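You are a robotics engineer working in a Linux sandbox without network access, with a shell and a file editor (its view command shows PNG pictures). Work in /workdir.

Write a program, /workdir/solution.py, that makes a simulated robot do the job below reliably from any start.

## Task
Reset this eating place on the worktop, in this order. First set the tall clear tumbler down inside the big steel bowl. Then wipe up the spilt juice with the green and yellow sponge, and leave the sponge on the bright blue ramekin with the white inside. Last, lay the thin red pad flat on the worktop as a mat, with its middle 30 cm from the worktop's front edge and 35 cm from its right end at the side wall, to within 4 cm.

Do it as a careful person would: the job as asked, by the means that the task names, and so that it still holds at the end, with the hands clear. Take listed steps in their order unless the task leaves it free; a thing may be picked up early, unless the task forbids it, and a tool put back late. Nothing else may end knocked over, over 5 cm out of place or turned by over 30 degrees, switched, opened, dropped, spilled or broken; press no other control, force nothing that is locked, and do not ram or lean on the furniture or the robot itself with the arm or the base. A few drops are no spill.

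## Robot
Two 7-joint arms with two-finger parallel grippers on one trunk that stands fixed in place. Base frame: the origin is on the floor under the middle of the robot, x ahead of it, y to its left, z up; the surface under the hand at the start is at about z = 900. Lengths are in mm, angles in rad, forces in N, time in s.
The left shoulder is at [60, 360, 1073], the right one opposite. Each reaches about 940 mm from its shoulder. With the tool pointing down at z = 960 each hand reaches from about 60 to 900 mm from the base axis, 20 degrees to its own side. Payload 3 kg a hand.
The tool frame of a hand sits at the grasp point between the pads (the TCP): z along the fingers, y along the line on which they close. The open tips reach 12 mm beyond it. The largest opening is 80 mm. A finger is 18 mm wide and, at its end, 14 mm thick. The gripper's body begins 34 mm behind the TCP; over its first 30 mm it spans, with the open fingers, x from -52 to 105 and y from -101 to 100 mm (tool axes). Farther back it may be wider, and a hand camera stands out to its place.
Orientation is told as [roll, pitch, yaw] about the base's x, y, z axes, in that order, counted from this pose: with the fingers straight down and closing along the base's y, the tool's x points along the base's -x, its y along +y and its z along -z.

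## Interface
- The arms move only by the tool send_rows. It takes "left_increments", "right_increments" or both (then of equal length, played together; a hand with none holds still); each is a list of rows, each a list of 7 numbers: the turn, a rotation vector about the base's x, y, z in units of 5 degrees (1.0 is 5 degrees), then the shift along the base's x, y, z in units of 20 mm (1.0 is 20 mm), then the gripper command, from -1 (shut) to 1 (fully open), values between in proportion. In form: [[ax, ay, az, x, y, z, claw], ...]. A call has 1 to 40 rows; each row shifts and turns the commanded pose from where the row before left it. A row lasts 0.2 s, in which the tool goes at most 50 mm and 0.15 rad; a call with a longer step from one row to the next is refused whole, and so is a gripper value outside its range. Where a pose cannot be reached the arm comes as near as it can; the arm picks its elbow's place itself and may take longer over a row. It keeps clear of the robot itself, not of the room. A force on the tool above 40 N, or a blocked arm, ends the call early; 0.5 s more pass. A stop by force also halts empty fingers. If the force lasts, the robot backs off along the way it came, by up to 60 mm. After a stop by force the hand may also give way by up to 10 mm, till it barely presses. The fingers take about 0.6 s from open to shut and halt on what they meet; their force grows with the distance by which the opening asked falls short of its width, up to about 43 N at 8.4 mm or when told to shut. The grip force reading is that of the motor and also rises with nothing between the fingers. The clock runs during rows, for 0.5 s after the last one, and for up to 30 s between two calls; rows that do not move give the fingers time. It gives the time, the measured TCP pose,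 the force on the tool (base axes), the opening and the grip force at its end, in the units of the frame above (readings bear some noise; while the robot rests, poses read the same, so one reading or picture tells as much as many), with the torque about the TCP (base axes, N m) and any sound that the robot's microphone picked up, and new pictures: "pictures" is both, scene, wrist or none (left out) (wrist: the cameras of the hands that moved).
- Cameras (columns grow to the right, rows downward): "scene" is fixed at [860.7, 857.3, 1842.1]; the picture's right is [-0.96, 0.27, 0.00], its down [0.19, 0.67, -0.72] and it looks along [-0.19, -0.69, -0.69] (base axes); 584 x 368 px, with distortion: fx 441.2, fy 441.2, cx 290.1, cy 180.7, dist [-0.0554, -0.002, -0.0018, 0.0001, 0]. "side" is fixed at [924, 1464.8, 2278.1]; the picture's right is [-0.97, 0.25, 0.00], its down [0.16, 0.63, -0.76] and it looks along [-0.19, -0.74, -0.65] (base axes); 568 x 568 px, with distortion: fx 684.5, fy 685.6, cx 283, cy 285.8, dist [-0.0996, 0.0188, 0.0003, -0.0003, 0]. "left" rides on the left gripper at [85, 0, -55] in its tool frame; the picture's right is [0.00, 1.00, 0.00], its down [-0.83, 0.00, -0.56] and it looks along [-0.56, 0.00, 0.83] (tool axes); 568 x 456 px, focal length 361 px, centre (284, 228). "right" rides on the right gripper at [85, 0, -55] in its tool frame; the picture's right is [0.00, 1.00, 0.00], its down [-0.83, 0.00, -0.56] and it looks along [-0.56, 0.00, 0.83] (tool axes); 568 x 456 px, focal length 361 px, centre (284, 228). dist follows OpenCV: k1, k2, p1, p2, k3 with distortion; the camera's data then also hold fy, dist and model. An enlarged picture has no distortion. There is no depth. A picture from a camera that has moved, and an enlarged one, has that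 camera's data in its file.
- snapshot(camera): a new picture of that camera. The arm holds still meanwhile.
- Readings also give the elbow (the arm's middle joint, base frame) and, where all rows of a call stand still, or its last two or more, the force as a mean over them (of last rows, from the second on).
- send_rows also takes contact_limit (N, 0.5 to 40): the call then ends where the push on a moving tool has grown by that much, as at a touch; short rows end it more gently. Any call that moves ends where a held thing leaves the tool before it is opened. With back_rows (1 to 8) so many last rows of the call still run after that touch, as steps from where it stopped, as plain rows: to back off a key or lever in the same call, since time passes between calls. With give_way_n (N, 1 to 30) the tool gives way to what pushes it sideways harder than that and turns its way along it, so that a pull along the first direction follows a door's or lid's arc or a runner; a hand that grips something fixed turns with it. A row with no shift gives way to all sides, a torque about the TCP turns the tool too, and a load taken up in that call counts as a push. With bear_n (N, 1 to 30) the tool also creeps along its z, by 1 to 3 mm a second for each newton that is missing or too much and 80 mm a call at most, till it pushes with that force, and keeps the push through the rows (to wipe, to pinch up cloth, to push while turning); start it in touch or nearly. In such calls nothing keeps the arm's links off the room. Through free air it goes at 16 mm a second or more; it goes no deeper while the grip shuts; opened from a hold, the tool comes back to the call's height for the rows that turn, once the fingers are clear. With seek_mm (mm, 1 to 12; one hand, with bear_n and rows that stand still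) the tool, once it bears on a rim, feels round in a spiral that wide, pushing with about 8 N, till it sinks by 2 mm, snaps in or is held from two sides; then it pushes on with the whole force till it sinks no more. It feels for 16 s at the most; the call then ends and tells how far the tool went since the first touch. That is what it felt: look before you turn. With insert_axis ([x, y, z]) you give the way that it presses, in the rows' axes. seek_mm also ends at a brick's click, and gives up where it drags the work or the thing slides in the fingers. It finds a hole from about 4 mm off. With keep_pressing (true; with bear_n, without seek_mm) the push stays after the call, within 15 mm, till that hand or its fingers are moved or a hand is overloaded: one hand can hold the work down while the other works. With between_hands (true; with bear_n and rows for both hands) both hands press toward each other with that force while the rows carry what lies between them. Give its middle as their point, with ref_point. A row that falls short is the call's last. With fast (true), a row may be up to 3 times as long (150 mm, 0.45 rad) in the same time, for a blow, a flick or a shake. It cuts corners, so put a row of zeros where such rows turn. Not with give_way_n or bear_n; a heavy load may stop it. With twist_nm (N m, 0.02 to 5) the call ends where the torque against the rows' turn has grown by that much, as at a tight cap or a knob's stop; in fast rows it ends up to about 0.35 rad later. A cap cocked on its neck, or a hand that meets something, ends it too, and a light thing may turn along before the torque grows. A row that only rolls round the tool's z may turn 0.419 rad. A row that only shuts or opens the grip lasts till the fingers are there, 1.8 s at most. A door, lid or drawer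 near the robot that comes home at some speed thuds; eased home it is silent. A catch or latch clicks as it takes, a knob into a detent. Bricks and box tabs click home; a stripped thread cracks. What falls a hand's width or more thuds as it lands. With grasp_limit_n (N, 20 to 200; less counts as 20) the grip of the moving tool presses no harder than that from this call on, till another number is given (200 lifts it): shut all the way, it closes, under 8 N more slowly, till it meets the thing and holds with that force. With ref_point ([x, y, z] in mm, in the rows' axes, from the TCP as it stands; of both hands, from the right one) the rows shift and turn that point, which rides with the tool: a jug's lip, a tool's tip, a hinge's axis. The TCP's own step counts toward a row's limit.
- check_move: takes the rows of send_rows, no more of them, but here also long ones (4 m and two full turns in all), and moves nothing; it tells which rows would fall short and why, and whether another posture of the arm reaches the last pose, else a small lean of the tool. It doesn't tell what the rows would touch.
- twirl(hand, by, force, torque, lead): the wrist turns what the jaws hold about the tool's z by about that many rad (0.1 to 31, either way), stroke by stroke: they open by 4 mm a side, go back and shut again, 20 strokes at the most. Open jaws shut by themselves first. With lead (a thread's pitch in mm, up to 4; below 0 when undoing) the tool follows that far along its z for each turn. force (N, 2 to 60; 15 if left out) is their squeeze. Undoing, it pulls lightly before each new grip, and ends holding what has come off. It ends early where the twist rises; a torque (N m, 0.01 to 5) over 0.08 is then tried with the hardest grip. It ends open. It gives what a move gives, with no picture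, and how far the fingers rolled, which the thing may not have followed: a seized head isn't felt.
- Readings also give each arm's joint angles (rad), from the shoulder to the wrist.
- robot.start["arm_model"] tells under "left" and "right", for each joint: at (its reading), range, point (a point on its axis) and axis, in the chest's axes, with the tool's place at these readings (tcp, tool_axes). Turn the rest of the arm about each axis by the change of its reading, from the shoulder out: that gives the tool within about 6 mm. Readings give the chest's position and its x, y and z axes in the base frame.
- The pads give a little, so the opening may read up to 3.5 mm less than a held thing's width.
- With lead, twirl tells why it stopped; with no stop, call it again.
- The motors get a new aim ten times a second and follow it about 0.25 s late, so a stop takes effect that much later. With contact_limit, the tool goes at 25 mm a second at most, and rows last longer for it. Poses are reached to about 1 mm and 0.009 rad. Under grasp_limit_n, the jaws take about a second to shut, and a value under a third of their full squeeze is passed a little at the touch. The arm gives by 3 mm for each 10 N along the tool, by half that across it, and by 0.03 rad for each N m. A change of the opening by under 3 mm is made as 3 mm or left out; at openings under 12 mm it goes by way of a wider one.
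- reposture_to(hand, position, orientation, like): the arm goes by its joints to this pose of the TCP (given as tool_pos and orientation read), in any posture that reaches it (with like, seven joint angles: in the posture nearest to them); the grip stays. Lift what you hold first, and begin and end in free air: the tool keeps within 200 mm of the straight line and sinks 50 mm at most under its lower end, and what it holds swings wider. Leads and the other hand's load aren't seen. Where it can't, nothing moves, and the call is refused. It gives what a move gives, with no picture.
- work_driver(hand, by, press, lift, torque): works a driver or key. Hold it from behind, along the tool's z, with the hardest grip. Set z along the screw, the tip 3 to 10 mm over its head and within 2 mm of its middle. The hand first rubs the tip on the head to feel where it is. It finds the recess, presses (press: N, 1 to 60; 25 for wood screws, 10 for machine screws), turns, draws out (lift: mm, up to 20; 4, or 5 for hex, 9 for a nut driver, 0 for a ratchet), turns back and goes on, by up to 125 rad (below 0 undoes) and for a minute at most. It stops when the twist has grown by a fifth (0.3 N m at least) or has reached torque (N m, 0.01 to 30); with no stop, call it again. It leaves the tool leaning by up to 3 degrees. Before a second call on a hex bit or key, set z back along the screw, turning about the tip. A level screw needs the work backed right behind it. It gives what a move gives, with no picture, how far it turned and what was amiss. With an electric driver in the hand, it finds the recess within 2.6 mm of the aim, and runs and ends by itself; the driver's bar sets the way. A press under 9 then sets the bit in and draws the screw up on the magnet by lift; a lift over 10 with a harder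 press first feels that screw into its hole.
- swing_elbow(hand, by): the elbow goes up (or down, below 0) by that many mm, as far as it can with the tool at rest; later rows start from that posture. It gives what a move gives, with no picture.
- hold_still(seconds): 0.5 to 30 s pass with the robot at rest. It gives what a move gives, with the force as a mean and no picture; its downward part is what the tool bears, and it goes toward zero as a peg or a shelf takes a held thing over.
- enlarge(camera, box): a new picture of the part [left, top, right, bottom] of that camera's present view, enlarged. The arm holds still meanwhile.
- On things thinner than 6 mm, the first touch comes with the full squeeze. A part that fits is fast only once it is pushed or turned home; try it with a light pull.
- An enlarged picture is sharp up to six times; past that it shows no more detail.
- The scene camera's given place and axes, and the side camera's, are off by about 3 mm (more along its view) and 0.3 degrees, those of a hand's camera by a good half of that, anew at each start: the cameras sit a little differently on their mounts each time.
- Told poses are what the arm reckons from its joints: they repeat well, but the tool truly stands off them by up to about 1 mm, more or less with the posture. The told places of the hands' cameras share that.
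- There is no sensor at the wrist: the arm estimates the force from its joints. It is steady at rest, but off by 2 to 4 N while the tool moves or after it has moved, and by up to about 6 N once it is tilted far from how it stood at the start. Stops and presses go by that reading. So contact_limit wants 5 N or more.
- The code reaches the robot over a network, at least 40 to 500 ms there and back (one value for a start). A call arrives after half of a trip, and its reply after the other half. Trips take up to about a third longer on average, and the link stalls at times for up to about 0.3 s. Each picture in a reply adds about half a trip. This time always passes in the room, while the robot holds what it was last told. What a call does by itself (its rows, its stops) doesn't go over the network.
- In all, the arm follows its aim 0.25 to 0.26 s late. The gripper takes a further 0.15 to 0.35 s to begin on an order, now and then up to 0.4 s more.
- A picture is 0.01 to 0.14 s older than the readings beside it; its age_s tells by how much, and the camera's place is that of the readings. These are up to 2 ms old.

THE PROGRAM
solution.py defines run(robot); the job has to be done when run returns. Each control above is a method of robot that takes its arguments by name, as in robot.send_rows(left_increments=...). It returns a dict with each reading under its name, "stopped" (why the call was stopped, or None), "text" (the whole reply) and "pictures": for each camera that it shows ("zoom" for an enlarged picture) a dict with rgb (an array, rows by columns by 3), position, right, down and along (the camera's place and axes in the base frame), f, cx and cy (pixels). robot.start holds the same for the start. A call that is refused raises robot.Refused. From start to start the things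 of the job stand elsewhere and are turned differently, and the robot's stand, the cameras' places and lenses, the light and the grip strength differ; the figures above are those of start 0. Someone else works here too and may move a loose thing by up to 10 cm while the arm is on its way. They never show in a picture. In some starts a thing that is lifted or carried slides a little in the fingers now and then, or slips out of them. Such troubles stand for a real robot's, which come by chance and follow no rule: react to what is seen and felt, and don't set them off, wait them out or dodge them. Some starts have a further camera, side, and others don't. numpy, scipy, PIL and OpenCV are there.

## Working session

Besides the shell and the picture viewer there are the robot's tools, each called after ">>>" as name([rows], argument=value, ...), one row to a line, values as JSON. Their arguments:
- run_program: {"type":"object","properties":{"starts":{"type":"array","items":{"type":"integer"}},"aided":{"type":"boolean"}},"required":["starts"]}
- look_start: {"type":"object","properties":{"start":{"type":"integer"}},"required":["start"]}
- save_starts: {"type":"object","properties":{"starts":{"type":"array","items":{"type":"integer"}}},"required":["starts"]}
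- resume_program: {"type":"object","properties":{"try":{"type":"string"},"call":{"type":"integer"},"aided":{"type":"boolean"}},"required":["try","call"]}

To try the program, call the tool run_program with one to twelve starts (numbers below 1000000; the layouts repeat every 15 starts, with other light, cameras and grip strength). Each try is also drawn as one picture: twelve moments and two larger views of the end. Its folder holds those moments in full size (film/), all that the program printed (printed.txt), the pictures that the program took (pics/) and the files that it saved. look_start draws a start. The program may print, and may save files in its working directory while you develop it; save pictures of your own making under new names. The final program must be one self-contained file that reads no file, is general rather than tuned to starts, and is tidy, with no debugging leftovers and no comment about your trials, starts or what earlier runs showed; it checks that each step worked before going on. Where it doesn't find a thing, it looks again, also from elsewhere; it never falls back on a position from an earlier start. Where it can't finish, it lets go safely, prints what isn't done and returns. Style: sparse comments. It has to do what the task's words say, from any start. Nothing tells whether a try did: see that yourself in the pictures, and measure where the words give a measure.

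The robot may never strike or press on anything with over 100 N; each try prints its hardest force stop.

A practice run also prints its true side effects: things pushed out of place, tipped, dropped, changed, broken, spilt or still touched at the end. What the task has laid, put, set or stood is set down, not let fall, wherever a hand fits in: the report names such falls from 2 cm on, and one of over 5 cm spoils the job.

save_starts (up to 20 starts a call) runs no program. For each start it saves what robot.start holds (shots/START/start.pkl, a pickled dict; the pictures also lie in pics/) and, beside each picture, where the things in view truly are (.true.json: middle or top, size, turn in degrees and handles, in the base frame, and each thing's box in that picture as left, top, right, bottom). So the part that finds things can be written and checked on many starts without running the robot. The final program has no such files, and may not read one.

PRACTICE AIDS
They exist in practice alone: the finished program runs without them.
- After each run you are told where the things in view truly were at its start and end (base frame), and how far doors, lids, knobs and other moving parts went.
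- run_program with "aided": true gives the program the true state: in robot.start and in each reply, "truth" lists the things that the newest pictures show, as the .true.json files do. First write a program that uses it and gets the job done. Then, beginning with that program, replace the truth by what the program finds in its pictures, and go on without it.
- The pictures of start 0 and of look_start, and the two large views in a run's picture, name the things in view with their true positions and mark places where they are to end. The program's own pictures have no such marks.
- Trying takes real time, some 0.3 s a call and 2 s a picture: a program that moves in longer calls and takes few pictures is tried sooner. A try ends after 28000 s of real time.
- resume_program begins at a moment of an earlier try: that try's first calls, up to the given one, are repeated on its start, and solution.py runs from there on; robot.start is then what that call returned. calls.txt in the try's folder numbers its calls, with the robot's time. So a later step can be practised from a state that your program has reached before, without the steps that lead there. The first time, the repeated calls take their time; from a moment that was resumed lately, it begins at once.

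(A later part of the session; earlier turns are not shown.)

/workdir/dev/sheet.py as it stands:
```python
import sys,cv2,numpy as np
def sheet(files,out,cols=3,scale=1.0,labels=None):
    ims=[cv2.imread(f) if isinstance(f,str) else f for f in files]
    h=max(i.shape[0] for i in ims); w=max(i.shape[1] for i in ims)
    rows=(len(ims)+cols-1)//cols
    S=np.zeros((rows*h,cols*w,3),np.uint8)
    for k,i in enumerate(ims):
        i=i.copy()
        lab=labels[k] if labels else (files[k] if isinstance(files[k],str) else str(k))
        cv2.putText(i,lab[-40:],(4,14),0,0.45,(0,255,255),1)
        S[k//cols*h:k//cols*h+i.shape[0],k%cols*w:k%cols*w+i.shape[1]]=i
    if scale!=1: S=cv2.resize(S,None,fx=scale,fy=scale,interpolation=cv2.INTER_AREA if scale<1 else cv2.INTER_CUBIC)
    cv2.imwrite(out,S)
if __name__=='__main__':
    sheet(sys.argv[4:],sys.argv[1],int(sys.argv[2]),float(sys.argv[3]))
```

View /workdir/dev/a.png

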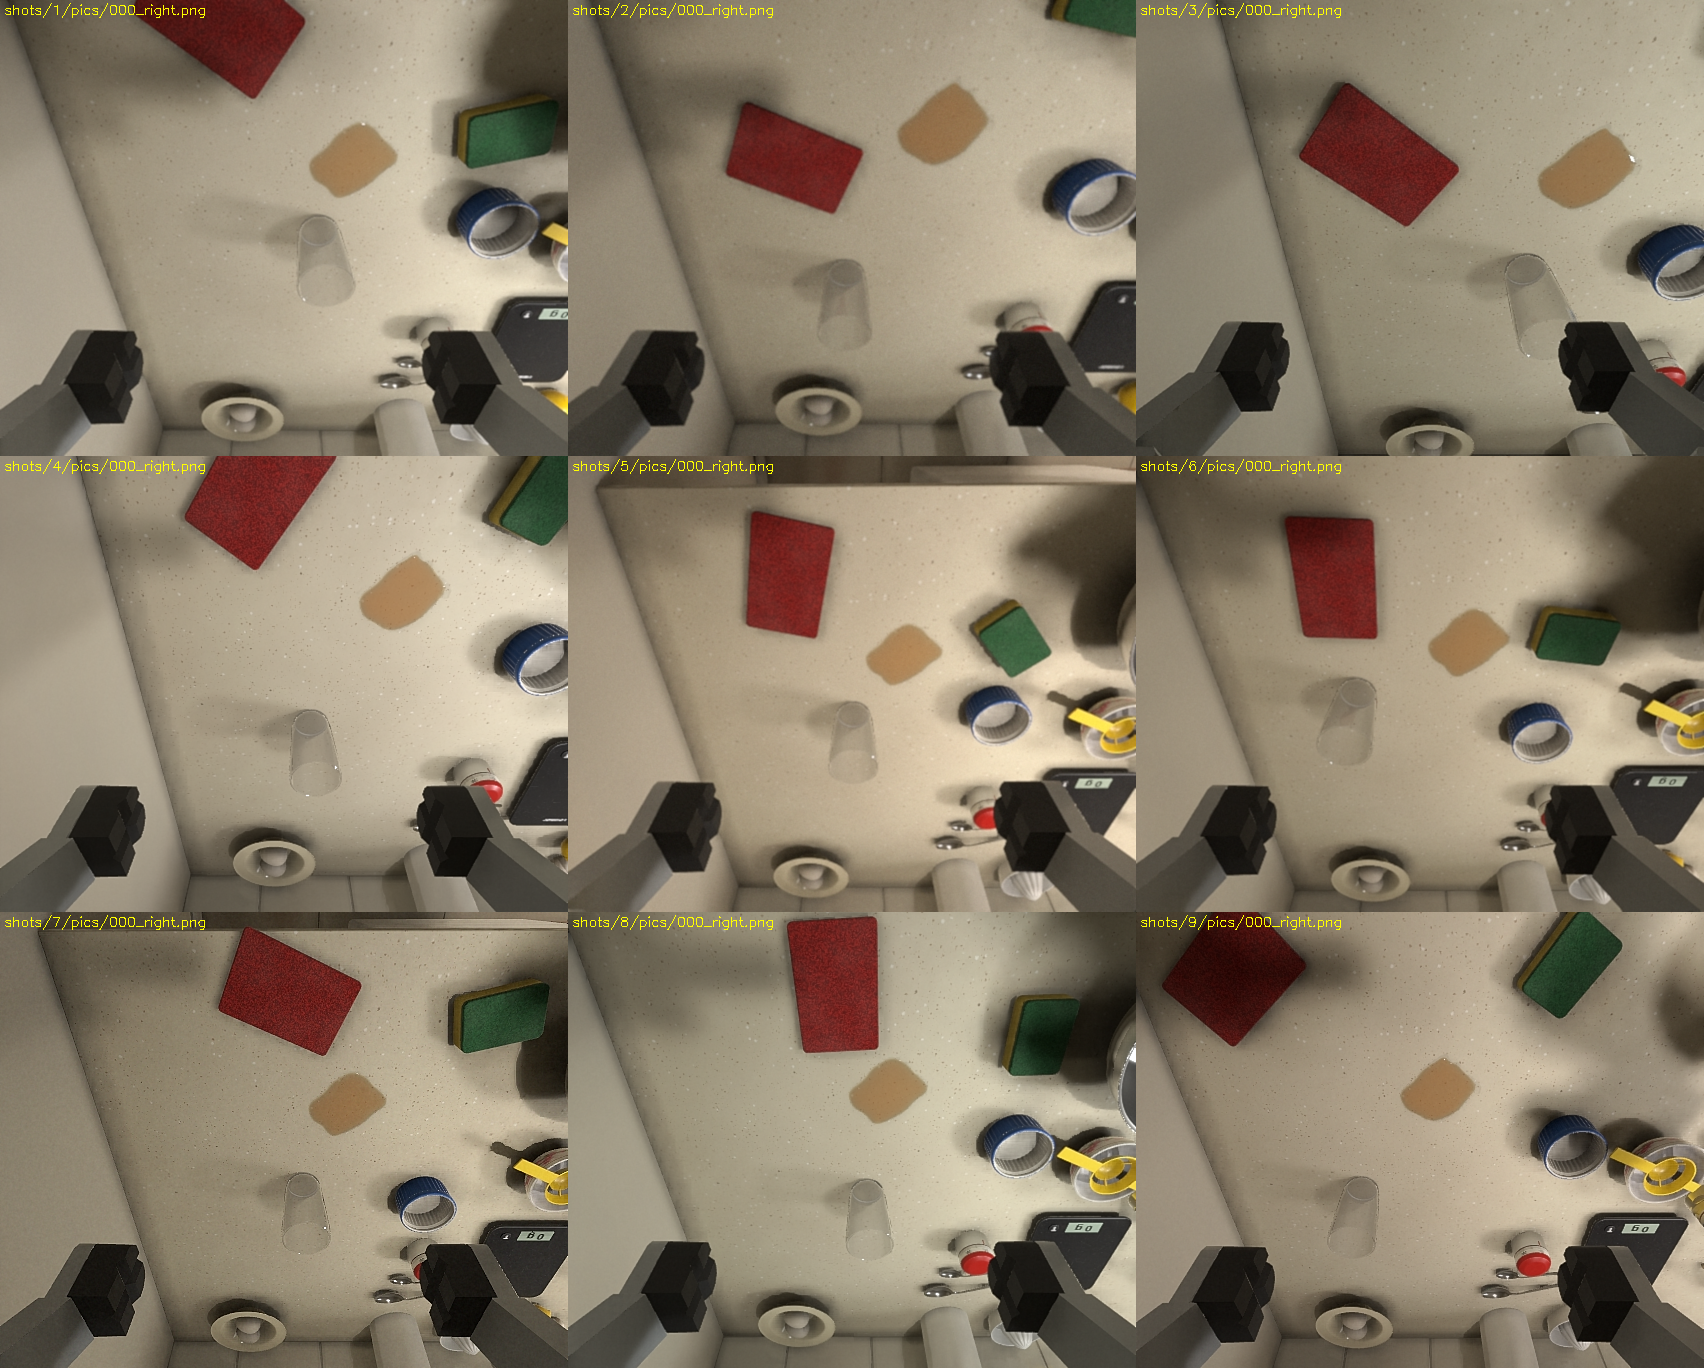

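View /workdir/dev/b.png

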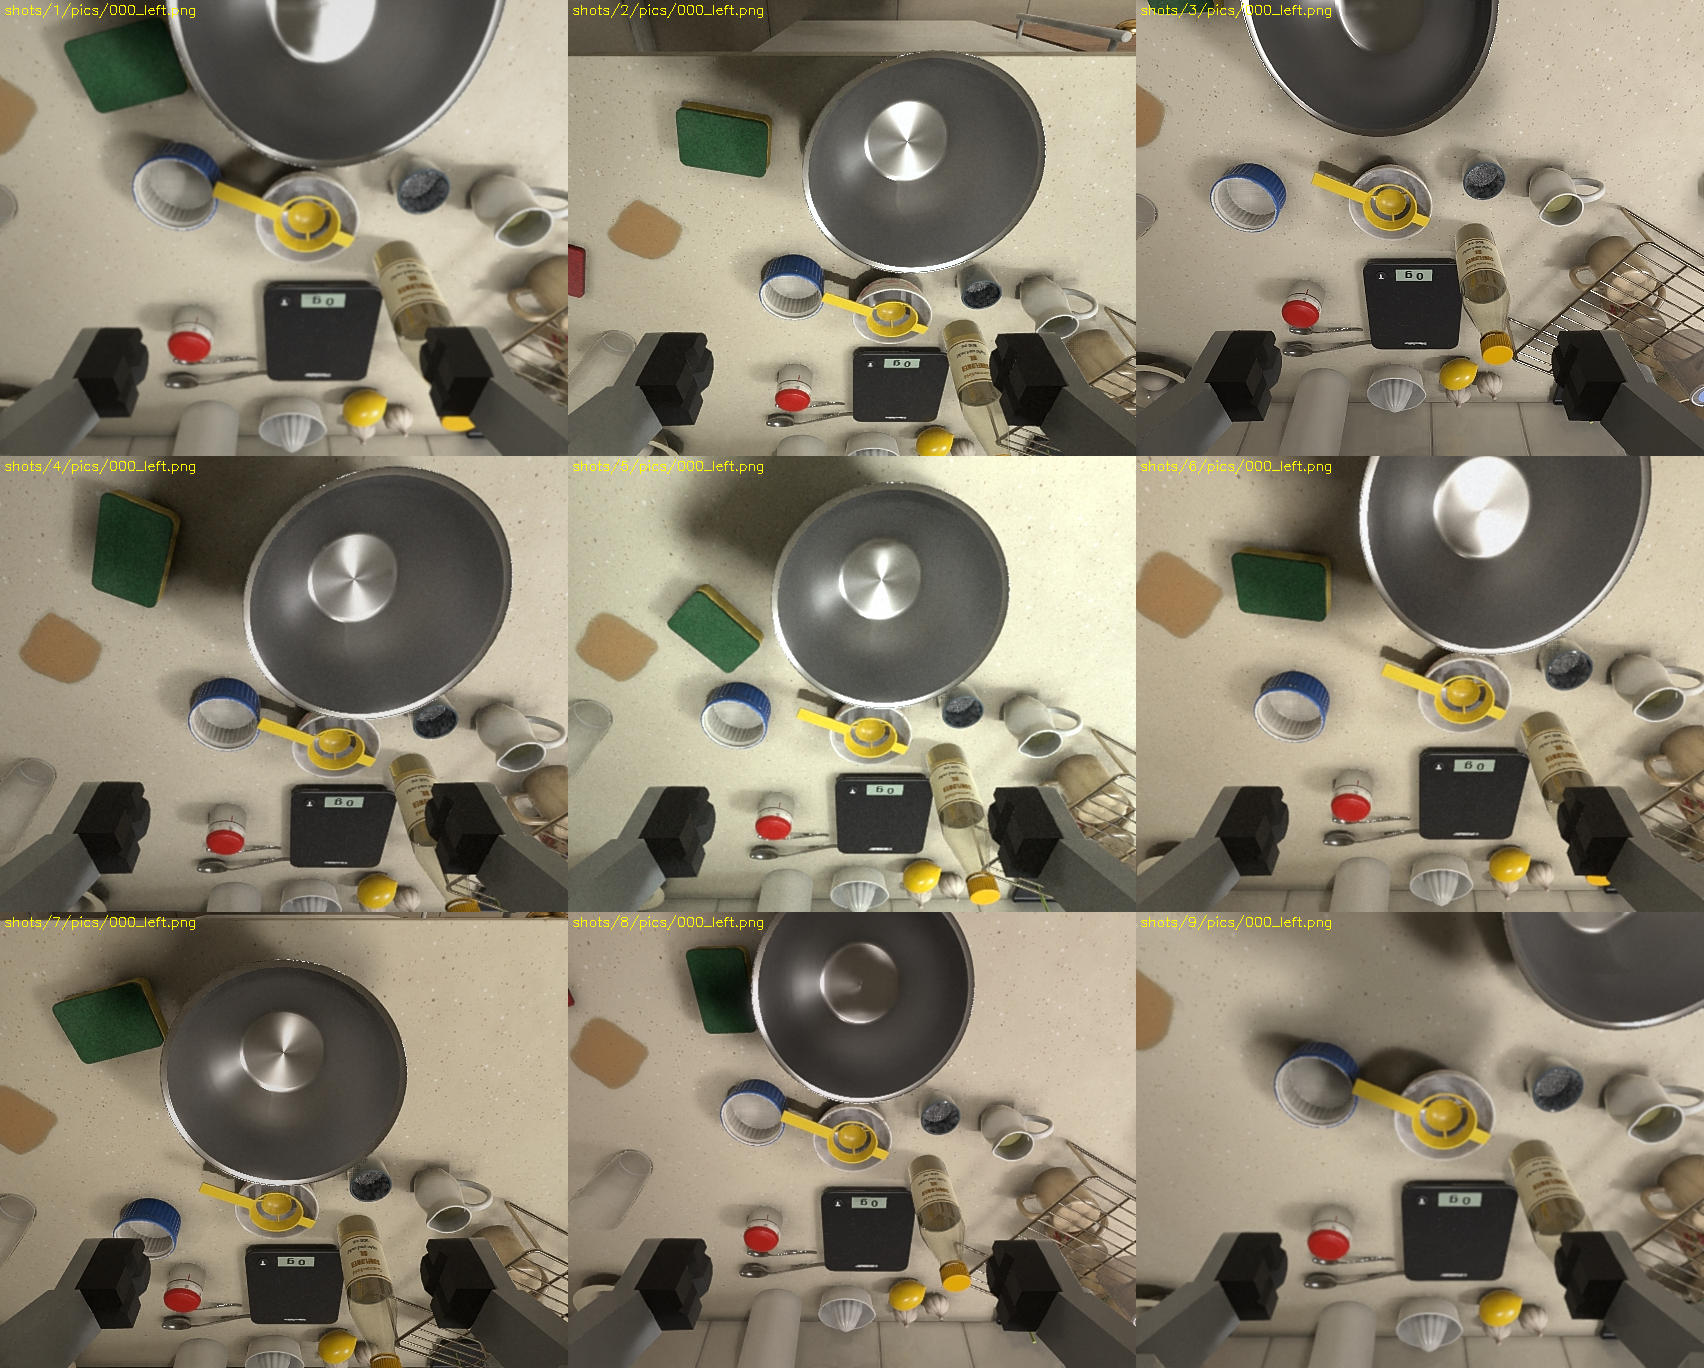

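View /workdir/dev/c.png

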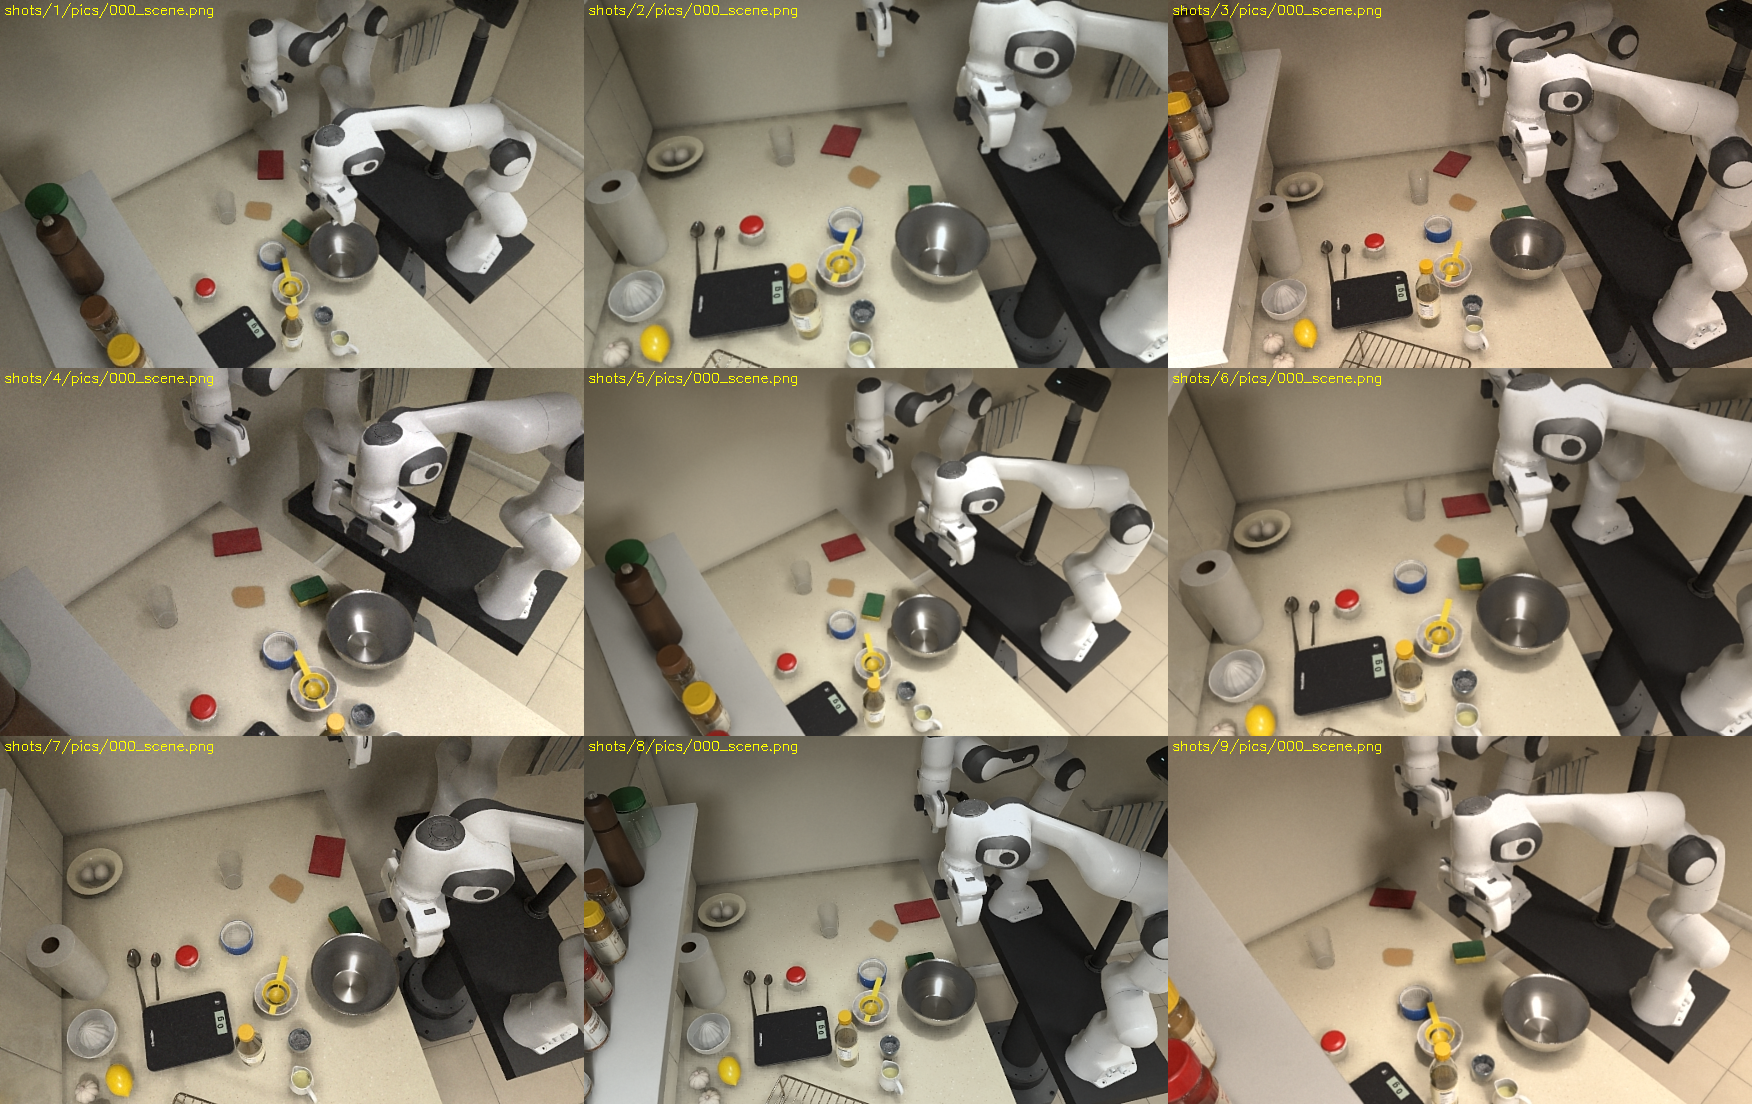

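```bash
cd /workdir; python3 dev/sheet.py dev/a.png 3 1 shots/{10,11,12,13,14,15}/pics/000_right.png
python3 dev/sheet.py dev/b.png 3 1 shots/{10,11,12,13,14,15}/pics/000_side.png
cat shots/0/pics/000_right.true.json; echo; python3 - <<'E'
import json,glob
for s in range(15):
    for t in json.load(open(f'shots/{s}/pics/000_scene.true.json'))['things']:
        if t['name']=='sponge': print(s,t)
E
```

```text
{"time_s": 0.0, "things": [{"name": "cut glass tumbler", "centre": [756.0, -277.0, 959.0], "size": [70.0, 68.0, 118.0], "yaw": 153.0, "tilt": 0, "foot_top_z": [900.0, 1018.0], "box": [246, 283, 305, 386]}, {"name": "steel mixing bowl", "centre": [508.0, 276.0, 953.0], "size": [221.0, 218.0, 106.0], "yaw": -77.0, "tilt": 0, "foot_top_z": [900.0, 1006.0]}, {"name": "sponge", "centre": [571.0, 74.0, 916.0], "corners": [[625.0, 73.0, 903.0], [592.0, 124.0, 903.0], [517.0, 75.0, 917.0], [550.0, 24.0, 903.0]], "top_z": 932.0, "box": [542, 152, 568, 231]}, {"name": "ramekin", "centre": [700.0, 20.0, 923.0], "size": [90.0, 88.0, 46.0], "yaw": -90.0, "tilt": 0, "foot_top_z": [900.0, 946.0], "box": [462, 242, 550, 315]}, {"name": "scouring pad", "centre": [537.0, -334.0, 905.0], "size": [150.0, 100.0, 9.0], "yaw": 161.0, "tilt": 0, "foot_top_z": [900.0, 909.0], "box": [167, 73, 287, 223]}, {"name": "right end of the worktop", "top": [965.0, -320.0, 900.0], "size": [430.0, 610.0], "yaw": -90.0}, {"name": "oil bottle cap", "centre": [820.0, 285.0, 1113.0], "size": [34.0, 34.0, 16.0], "yaw": -80.0, "tilt": 0, "foot_top_z": [1105.0, 1121.0]}, {"name": "yellow egg separator", "centre": [720.0, 138.0, 944.0], "size": [161.0, 72.0, 29.0], "yaw": -115.0, "tilt": 0, "foot_top_z": [929.0, 958.0], "box": [552, 283, 568, 300]}, {"name": "oil bottle", "centre": [820.0, 285.0, 1009.0], "size":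 [62.0, 62.0, 218.0], "yaw": -80.0, "tilt": 0, "foot_top_z": [900.0, 1118.0]}, {"name": "clean floral bowl", "centre": [730.0, 160.0, 928.0], "size": [113.0, 113.0, 55.0], "yaw": -90.0, "tilt": 0, "foot_top_z": [900.0, 955.0], "box": [561, 298, 568, 328]}, {"name": "salt pot", "centre": [700.0, 285.0, 920.0], "size": [56.0, 55.0, 40.0], "yaw": -90.0, "tilt": 0, "foot_top_z": [900.0, 940.0]}, {"name": "lemon juice jug", "centre": [715.0, 395.0, 940.0], "size": [92.0, 60.0, 80.0], "yaw": 110.0, "tilt": 0, "foot_top_z": [900.0, 980.0], "handles": [[700.0, 435.0, 951.0]]}, {"name": "kitchen scale tare button", "centre": [884.0, 135.0, 919.0], "handles": [[884.0, 135.0, 921.0]], "moves": "slides", "axis": [0.0, 0.0, -1.0], "now": -0.0, "shut_open": [0.0, 2.0], "box": [527, 358, 540, 366]}]}
0 {'name': 'sponge', 'centre': [571.0, 74.0, 916.0], 'corners': [[625.0, 73.0, 903.0], [592.0, 124.0, 903.0], [517.0, 75.0, 917.0], [550.0, 24.0, 903.0]], 'top_z': 932.0, 'box': [296, 197, 334, 233]}
1 {'name': 'sponge', 'centre': [577.0, -6.0, 916.0], 'corners': [[616.0, -43.0, 903.0], [596.0, 44.0, 903.0], [538.0, 31.0, 903.0], [558.0, -56.0, 917.0]], 'top_z': 932.0, 'box': [282, 219, 313, 249]}
2 {'name': 'sponge', 'centre': [534.0, -37.0, 916.0], 'corners': [[571.0, 2.0, 929.0], [513.0, 12.0, 917.0], [497.0, -76.0, 903.0], [555.0, -87.0, 917.0]], 'top_z': 932.0, 'box': [323, 185, 349, 211]}
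3 {'name': 'sponge', 'centre': [461.0, -49.0, 916.0], 'corners': [[507.0, -77.0, 903.0], [505.0, -17.0, 917.0], [415.0, -21.0, 929.0], [417.0, -81.0, 903.0]], 'top_z': 932.0, 'box': [333, 205, 366, 220]}
4 {'name': 'sponge', 'centre': [548.0, -54.0, 916.0], 'corners': [[601.0, -43.0, 917.0], [518.0, -9.0, 929.0], [495.0, -65.0, 917.0], [578.0, -99.0, 903.0]], 'top_z': 932.0, 'box': [290, 207, 329, 240]}
5 {'name': 'sponge', 'centre': [588.0, -81.0, 916.0], 'corners': [[641.0, -75.0, 929.0], [602.0, -29.0, 917.0], [534.0, -88.0, 903.0], [574.0, -133.0, 917.0]], 'top_z': 932.0, 'box': [277, 225, 301, 254]}
6 {'name': 'sponge', 'centre': [603.0, -92.0, 916.0], 'corners': [[639.0, -52.0, 903.0], [579.0, -44.0, 903.0], [567.0, -132.0, 917.0], [627.0, -141.0, 903.0]], 'top_z': 932.0, 'box': [288, 189, 316, 222]}
7 {'name': 'sponge', 'centre': [541.0, -8.0, 916.0], 'corners': [[581.0, -44.0, 917.0], [559.0, 43.0, 929.0], [501.0, 28.0, 917.0], [523.0, -59.0, 903.0]], 'top_z': 932.0, 'box': [328, 170, 363, 199]}
8 {'name': 'sponge', 'centre': [535.0, 6.0, 916.0], 'corners': [[581.0, -22.0, 929.0], [579.0, 37.0, 903.0], [489.0, 34.0, 903.0], [491.0, -25.0, 917.0]], 'top_z': 932.0, 'box': [321, 216, 351, 235]}
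9 {'name': 'sponge', 'centre': [455.0, -89.0, 916.0], 'corners': [[509.0, -88.0, 903.0], [434.0, -40.0, 917.0], [401.0, -90.0, 903.0], [477.0, -138.0, 903.0]], 'top_z': 932.0, 'box': [284, 204, 318, 228]}
10 {'name': 'sponge', 'centre': [571.0, -15.0, 916.0], 'corners': [[625.0, -21.0, 903.0], [556.0, 37.0, 903.0], [517.0, -9.0, 917.0], [586.0, -67.0, 929.0]], 'top_z': 932.0, 'box': [306, 213, 349, 238]}
11 {'name': 'sponge', 'centre': [553.0, -23.0, 916.0], 'corners': [[595.0, 11.0, 903.0], [538.0, 29.0, 903.0], [511.0, -57.0, 917.0], [568.0, -75.0, 903.0]], 'top_z': 932.0, 'box': [341, 220, 366, 240]}
12 {'name': 'sponge', 'centre': [497.0, -56.0, 916.0], 'corners': [[551.0, -59.0, 917.0], [479.0, -5.0, 929.0], [443.0, -53.0, 903.0], [515.0, -107.0, 903.0]], 'top_z': 932.0, 'box': [287, 218, 317, 240]}
13 {'name': 'sponge', 'centre': [590.0, -37.0, 916.0], 'corners': [[641.0, -21.0, 903.0], [595.0, 17.0, 903.0], [539.0, -53.0, 917.0], [585.0, -91.0, 903.0]], 'top_z': 932.0, 'box': [326, 203, 354, 227]}
14 {'name': 'sponge', 'centre': [587.0, -32.0, 916.0], 'corners': [[639.0, -17.0, 929.0], [593.0, 21.0, 903.0], [535.0, -47.0, 903.0], [581.0, -86.0, 917.0]], 'top_z': 932.0, 'box': [320, 179, 356, 208]}
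```

View /workdir/dev/a.png

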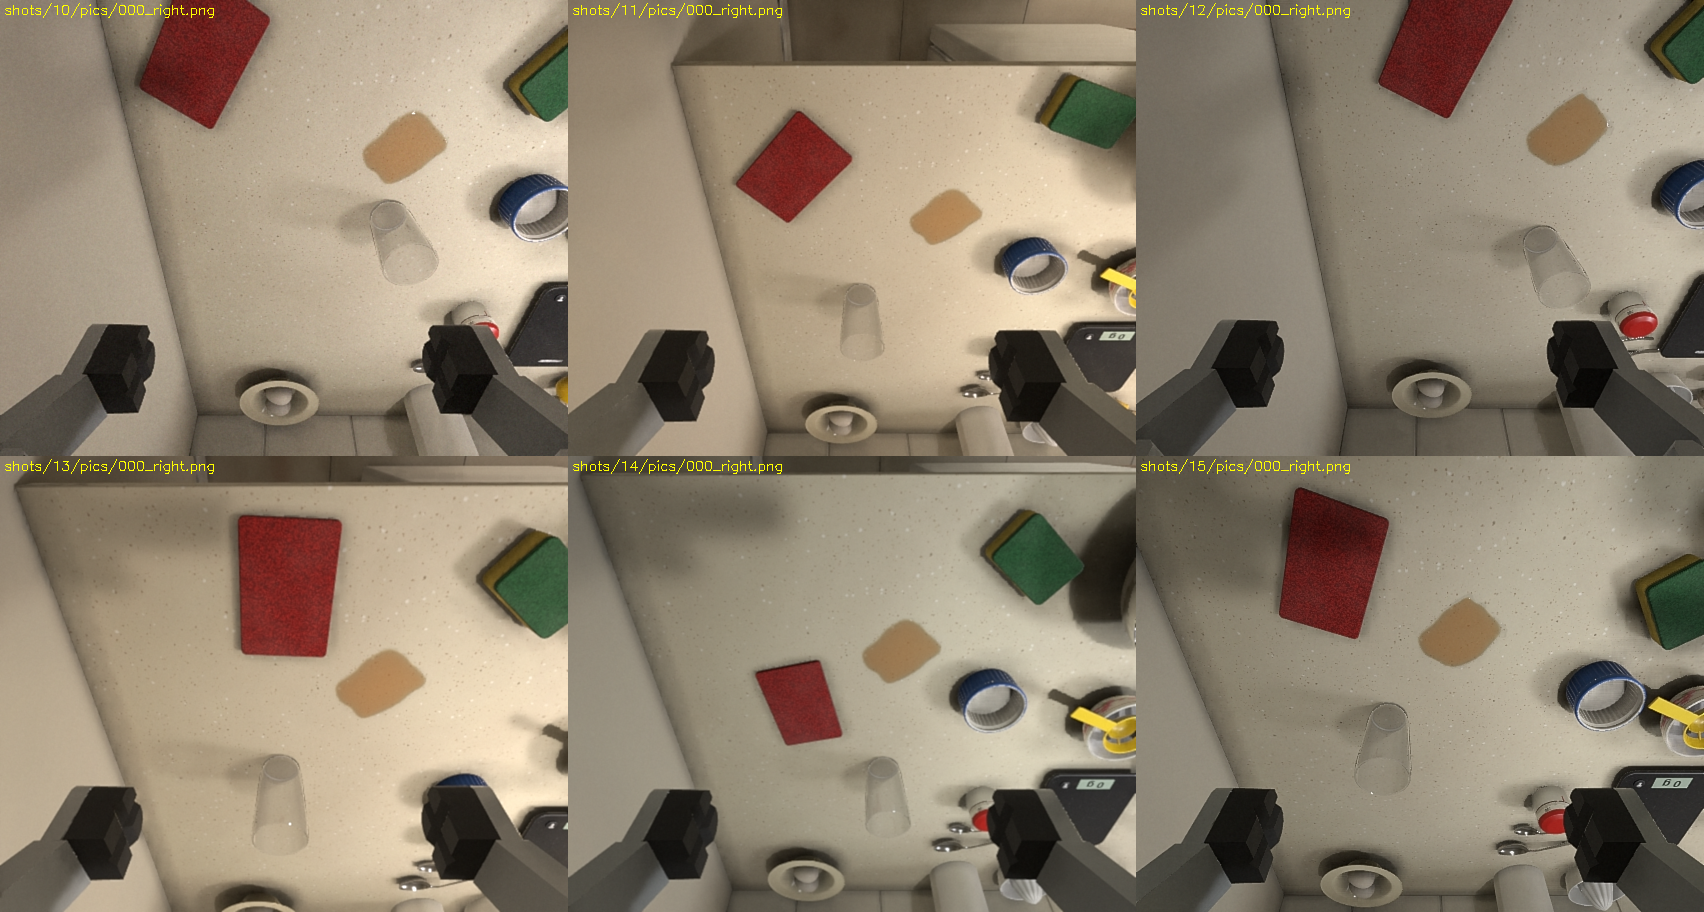

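View /workdir/dev/b.png

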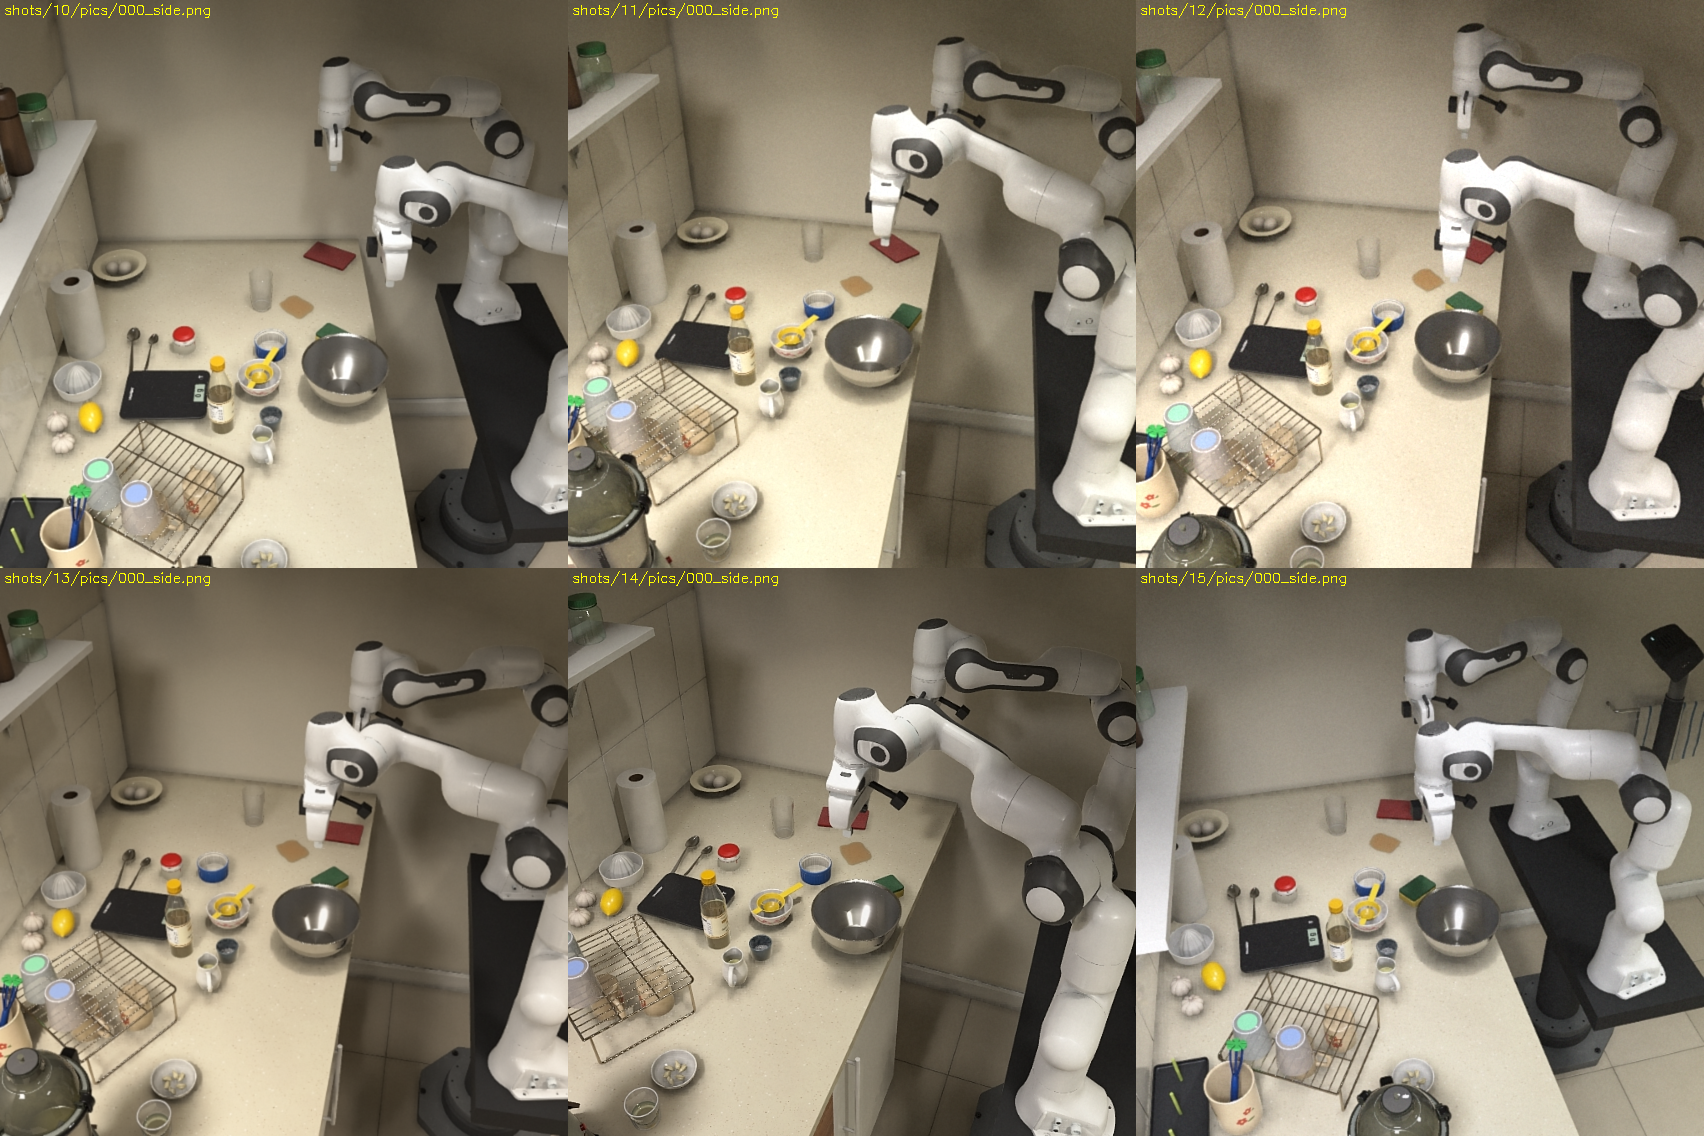

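```bash
cd /workdir; cat > dev/base.py <<'E'
import numpy as np, cv2, time, pickle
from scipy.spatial.transform import Rotation as Rot
R0=np.diag([-1.,1,-1])
def rz(a): return Rot.from_euler('z',a,degrees=True).as_matrix()
def ry(a): return Rot.from_euler('y',a,degrees=True).as_matrix()
def rx(a): return Rot.from_euler('x',a,degrees=True).as_matrix()
def att(az=0,tilt=0,roll=0): return rz(az)@ry(-tilt)@rz(roll)@R0
class A:
    def __init__(s,robot):
        s.r=robot; s.last=robot.start; s.g={h:robot.start[h+'_gripper_width']/40-1 for h in('left','right')}
        s.g={h:min(1,v+0.01) for h,v in s.g.items()}
        s.truth={}; s.note(robot.start); s.n=0
    def note(s,o):
        if 'left_tool_pos' in o: s.last=o
        for t in o.get('truth') or []: s.truth[t['name']]=t
        return o
    def pose(s,h):
        return np.array(s.last[h+'_tool_pos'],float),Rot.from_euler('xyz',s.last[h+'_orientation']).as_matrix()@R0
    def rows(s,h,way,step=40,g=None,turn=0.13):
        p,R=s.pose(h); out=[]
        g=s.g[h] if g is None else g
        for q,Q in way:
            q=p if q is None else np.array(q,float); Q=R if Q is None else Q
            rv=Rot.from_matrix(Q@R.T).as_rotvec(); d=q-p
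            n=int(max(1,np.ceil(np.linalg.norm(d)/step),np.ceil(np.linalg.norm(rv)/turn)))
            out+=[[*(np.degrees(rv)/5/n),*(d/20/n),g]]*n
            p,R=q,Q
        return [[float(v) for v in r] for r in out]
    def send(s,h,rows,pictures='none',**k):
        for i in range(0,len(rows),40):
            t=time.time()
            o=s.note(s.r.send_rows(**{h+'_increments':rows[i:i+40]},pictures=pictures if i+40>=len(rows) else 'none',**k))
            s.g[h]=rows[-1][6]
            s.show(h,o,time.time()-t)
            if o['stopped']: break
        return o
    def show(s,h,o,dt=0):
        print(f"t={o['t']} ({dt:.1f}s)",h,o[h+'_tool_pos'],o[h+'_orientation'],'F',o[h+'_force'],'w',o[h+'_gripper_width'],'gf',o[h+'_finger_force'],'q',o[h+'_joint angles'],'el',o[h+'_elbow'],o['stopped'] or '',{k:v for k,v in o.items() if not k.startswith(('left_','right_','chest')) and k not in('t','text','stopped','pictures','truth','arm_model')})
    def go(s,h,p=None,R=None,step=40,g=None,**k): return s.send(h,s.rows(h,[(p,R)],step,g),**k)
    def path(s,h,way,step=40,g=None,**k): return s.send(h,s.rows(h,way,step,g),**k)
    def grip(s,h,w,n=1,**k): return s.send(h,[[0,0,0,0,0,0,w/40-1]]*n,**k)
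    def snap(s,c,name=None,box=None):
        o=s.note(s.r.snapshot(camera=c) if box is None else s.r.enlarge(camera=c,box=box))
        p=list(o['pictures'].values())[0]
        if name:
            cv2.imwrite(name+'.png',p['rgb'][...,::-1]); pickle.dump(dict(p,truth=o.get('truth'),pose={h:s.pose(h) for h in('left','right')}),open(name+'.pkl','wb'))
        return p
def proj(c,P):
    d=np.asarray(P,float)-c['position']; z=d@c['along']
    return np.stack([c['cx']+c['f']*(d@c['right'])/z,c['cy']+c.get('fy',c['f'])*(d@c['down'])/z],-1)
def boxat(c,P,half):
    u,v=proj(c,P); H,W=c['rgb'].shape[:2]
    return [int(max(0,u-half)),int(max(0,v-half)),int(min(W,u+half)),int(min(H,v+half))]
E
cat > dev/e1.py <<'E'
def run(robot):
    a=A(robot)
    print(robot.start.keys())
    o=a.go('right',[500,-120,1200],att(0,0,0)); print(o['text']); print(o.keys())
    # left hand looks at the right hand from the side
    a.go('left',[480,230,1300],att(0,0,0))
    a.go('left',[480,200,1300],att(-90,40,0))
    a.snap('left','v_side')
    a.go('right',None,att(0,0,-90))
    a.snap('left','v_front')
    a.go('right',None,att(0,0,0))
    a.go('right',None,att(0,0,90))
    a.snap('left','v_back')
    a.go('right',None,att(0,0,0))
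    o=robot.enlarge(camera='right',box=[60,300,200,440]); print(o['text'],o.keys(),{k:(v.shape if k=='rgb' else v) for k,v in o['pictures']['zoom'].items()})
    a.go('left',[450,300,1300],att(0,0,0))
    a.go('right',[600,-250,1200],att(0,0,0))
    for tilt in(0,30,45):
        rows=a.rows('right',[([700,-250,1000],att(8,tilt,0)),([1050,-200,1000],None)],step=20)
        print(tilt,len(rows)); o=robot.check_move(right_increments=rows[:40]); print(o['text']); print({k:v for k,v in o.items() if k!='text'})
E
cat dev/base.py dev/e1.py > solution.py
```

```text
(no output)
```

>>> run_program(starts=[0], aided=true)

```text
start 0: the program ran to its end; ended at 28 s after 16 calls; force stops 0; side effects: sponge was laid on the spill, not wiped over it; picture: runs/002_start0/film.png
truly, at the start (base frame, mm): cut glass tumbler middle [756.0, -277.0, 959.0], turned 153.0 degrees; steel mixing bowl middle [508.0, 276.0, 953.0], turned -77.0 degrees; sponge middle [571.0, 74.0, 916.0]; ramekin middle [700.0, 20.0, 923.0], turned -90.0 degrees; scouring pad middle [537.0, -334.0, 905.0], turned 161.0 degrees; right end of the worktop top [965.0, -320.0, 900.0], turned -90.0 degrees; oil bottle cap middle [820.0, 285.0, 1113.0], turned -80.0 degrees; yellow egg separator middle [720.0, 138.0, 944.0], turned -115.0 degrees; oil bottle middle [820.0, 285.0, 1009.0], turned -80.0 degrees; clean floral bowl middle [730.0, 160.0, 928.0], turned -90.0 degrees; salt pot middle [700.0, 285.0, 920.0], turned -90.0 degrees; lemon juice jug middle [715.0, 395.0, 940.0], turned 110.0 degrees; kitchen scale tare button middle [884.0, 135.0, 919.0], slid to -0.0 (shut 0.0, open 2.0)
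truly, at the end (base frame, mm): cut glass tumbler middle [756.0, -277.0, 959.0], turned 153.0 degrees; steel mixing bowl middle [508.0, 276.0, 953.0], turned -77.0 degrees; sponge middle [571.0, 74.0, 916.0]; ramekin middle [700.0, 20.0, 923.0], turned -90.0 degrees; scouring pad middle [537.0, -334.0, 905.0], turned 161.0 degrees; right end of the worktop top [965.0, -320.0, 900.0], turned -90.0 degrees; oil bottle cap middle [820.0, 285.0, 1113.0], turned -80.0 degrees
truly, parts that move: kitchen scale tare button slides from 0 (shut) to 2 (open) mm: -0 at the start, -0 to -0 on the way, -0 at the end
etched; short by 7.0 mm and 0.0 rad; no clear posture reaches the last pose from here)', 'truth': [{'name': 'cut glass tumbler', 'centre': [756.0, -277.0, 959.0], 'size': [70.0, 68.0, 118.0], 'yaw': 153.0, 'tilt': 0, 'foot_top_z': [900.0, 1018.0]}, {'name': 'steel mixing bowl', 'centre': [508.0, 276.0, 953.0], 'size': [221.0, 218.0, 106.0], 'yaw': -77.0, 'tilt': 0, 'foot_top_z': [900.0, 1006.0]}, {'name': 'sponge', 'centre': [571.0, 74.0, 916.0], 'corners': [[625.0, 73.0, 903.0], [592.0, 124.0, 903.0], [517.0, 75.0, 917.0], [550.0, 24.0, 903.0]], 'top_z': 932.0}, {'name': 'ramekin', 'centre': [700.0, 20.0, 923.0], 'size': [90.0, 88.0, 46.0], 'yaw': -90.0, 'tilt': 0, 'foot_top_z': [900.0, 946.0]}, {'name': 'scouring pad', 'centre': [537.0, -334.0, 905.0], 'size': [150.0, 100.0, 9.0], 'yaw': 161.0, 'tilt': 0, 'foot_top_z': [900.0, 909.0]}, {'name': 'right end of the worktop', 'top': [965.0, -320.0, 900.0], 'size': [430.0, 610.0], 'yaw': -90.0}, {'name': 'oil bottle cap', 'centre': [820.0, 285.0, 1113.0], 'size': [34.0, 34.0, 16.0], 'yaw': -80.0, 'tilt': 0, 'foot_top_z': [1105.0, 1121.0]}], 'pictures': {}}
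45 30
right hand would fall short: row 27, 28, 29, 30 (row 27: the arm is stretched; short by 15.0 mm and 0.0 rad; no clear posture reaches the last pose from here)
{'stopped': None, 'right hand would fall short': 'row 27, 28, 29, 30 (row 27: the arm is stretched; short by 15.0 mm and 0.0 rad; no clear posture reaches the last pose from here)', 'truth': [{'name': 'cut glass tumbler', 'centre': [756.0, -277.0, 959.0], 'size': [70.0, 68.0, 118.0], 'yaw': 153.0, 'tilt': 0, 'foot_top_z': [900.0, 1018.0]}, {'name': 'steel mixing bowl', 'centre': [508.0, 276.0, 953.0], 'size': [221.0, 218.0, 106.0], 'yaw': -77.0, 'tilt': 0, 'foot_top_z': [900.0, 1006.0]}, {'name': 'sponge', 'centre': [571.0, 74.0, 916.0], 'corners': [[625.0, 73.0, 903.0], [592.0, 124.0, 903.0], [517.0, 75.0, 917.0], [550.0, 24.0, 903.0]], 'top_z': 932.0}, {'name': 'ramekin', 'centre': [700.0, 20.0, 923.0], 'size': [90.0, 88.0, 46.0], 'yaw': -90.0, 'tilt': 0, 'foot_top_z': [900.0, 946.0]}, {'name': 'scouring pad', 'centre': [537.0, -334.0, 905.0], 'size': [150.0, 100.0, 9.0], 'yaw': 161.0, 'tilt': 0, 'foot_top_z': [900.0, 909.0]}, {'name': 'right end of the worktop', 'top': [965.0, -320.0, 900.0], 'size': [430.0, 610.0], 'yaw': -90.0}, {'name': 'oil bottle cap', 'centre': [820.0, 285.0, 1113.0], 'size': [34.0, 34.0, 16.0], 'yaw': -80.0, 'tilt': 0, 'foot_top_z': [1105.0, 1121.0]}], 'pictures': {}}
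```

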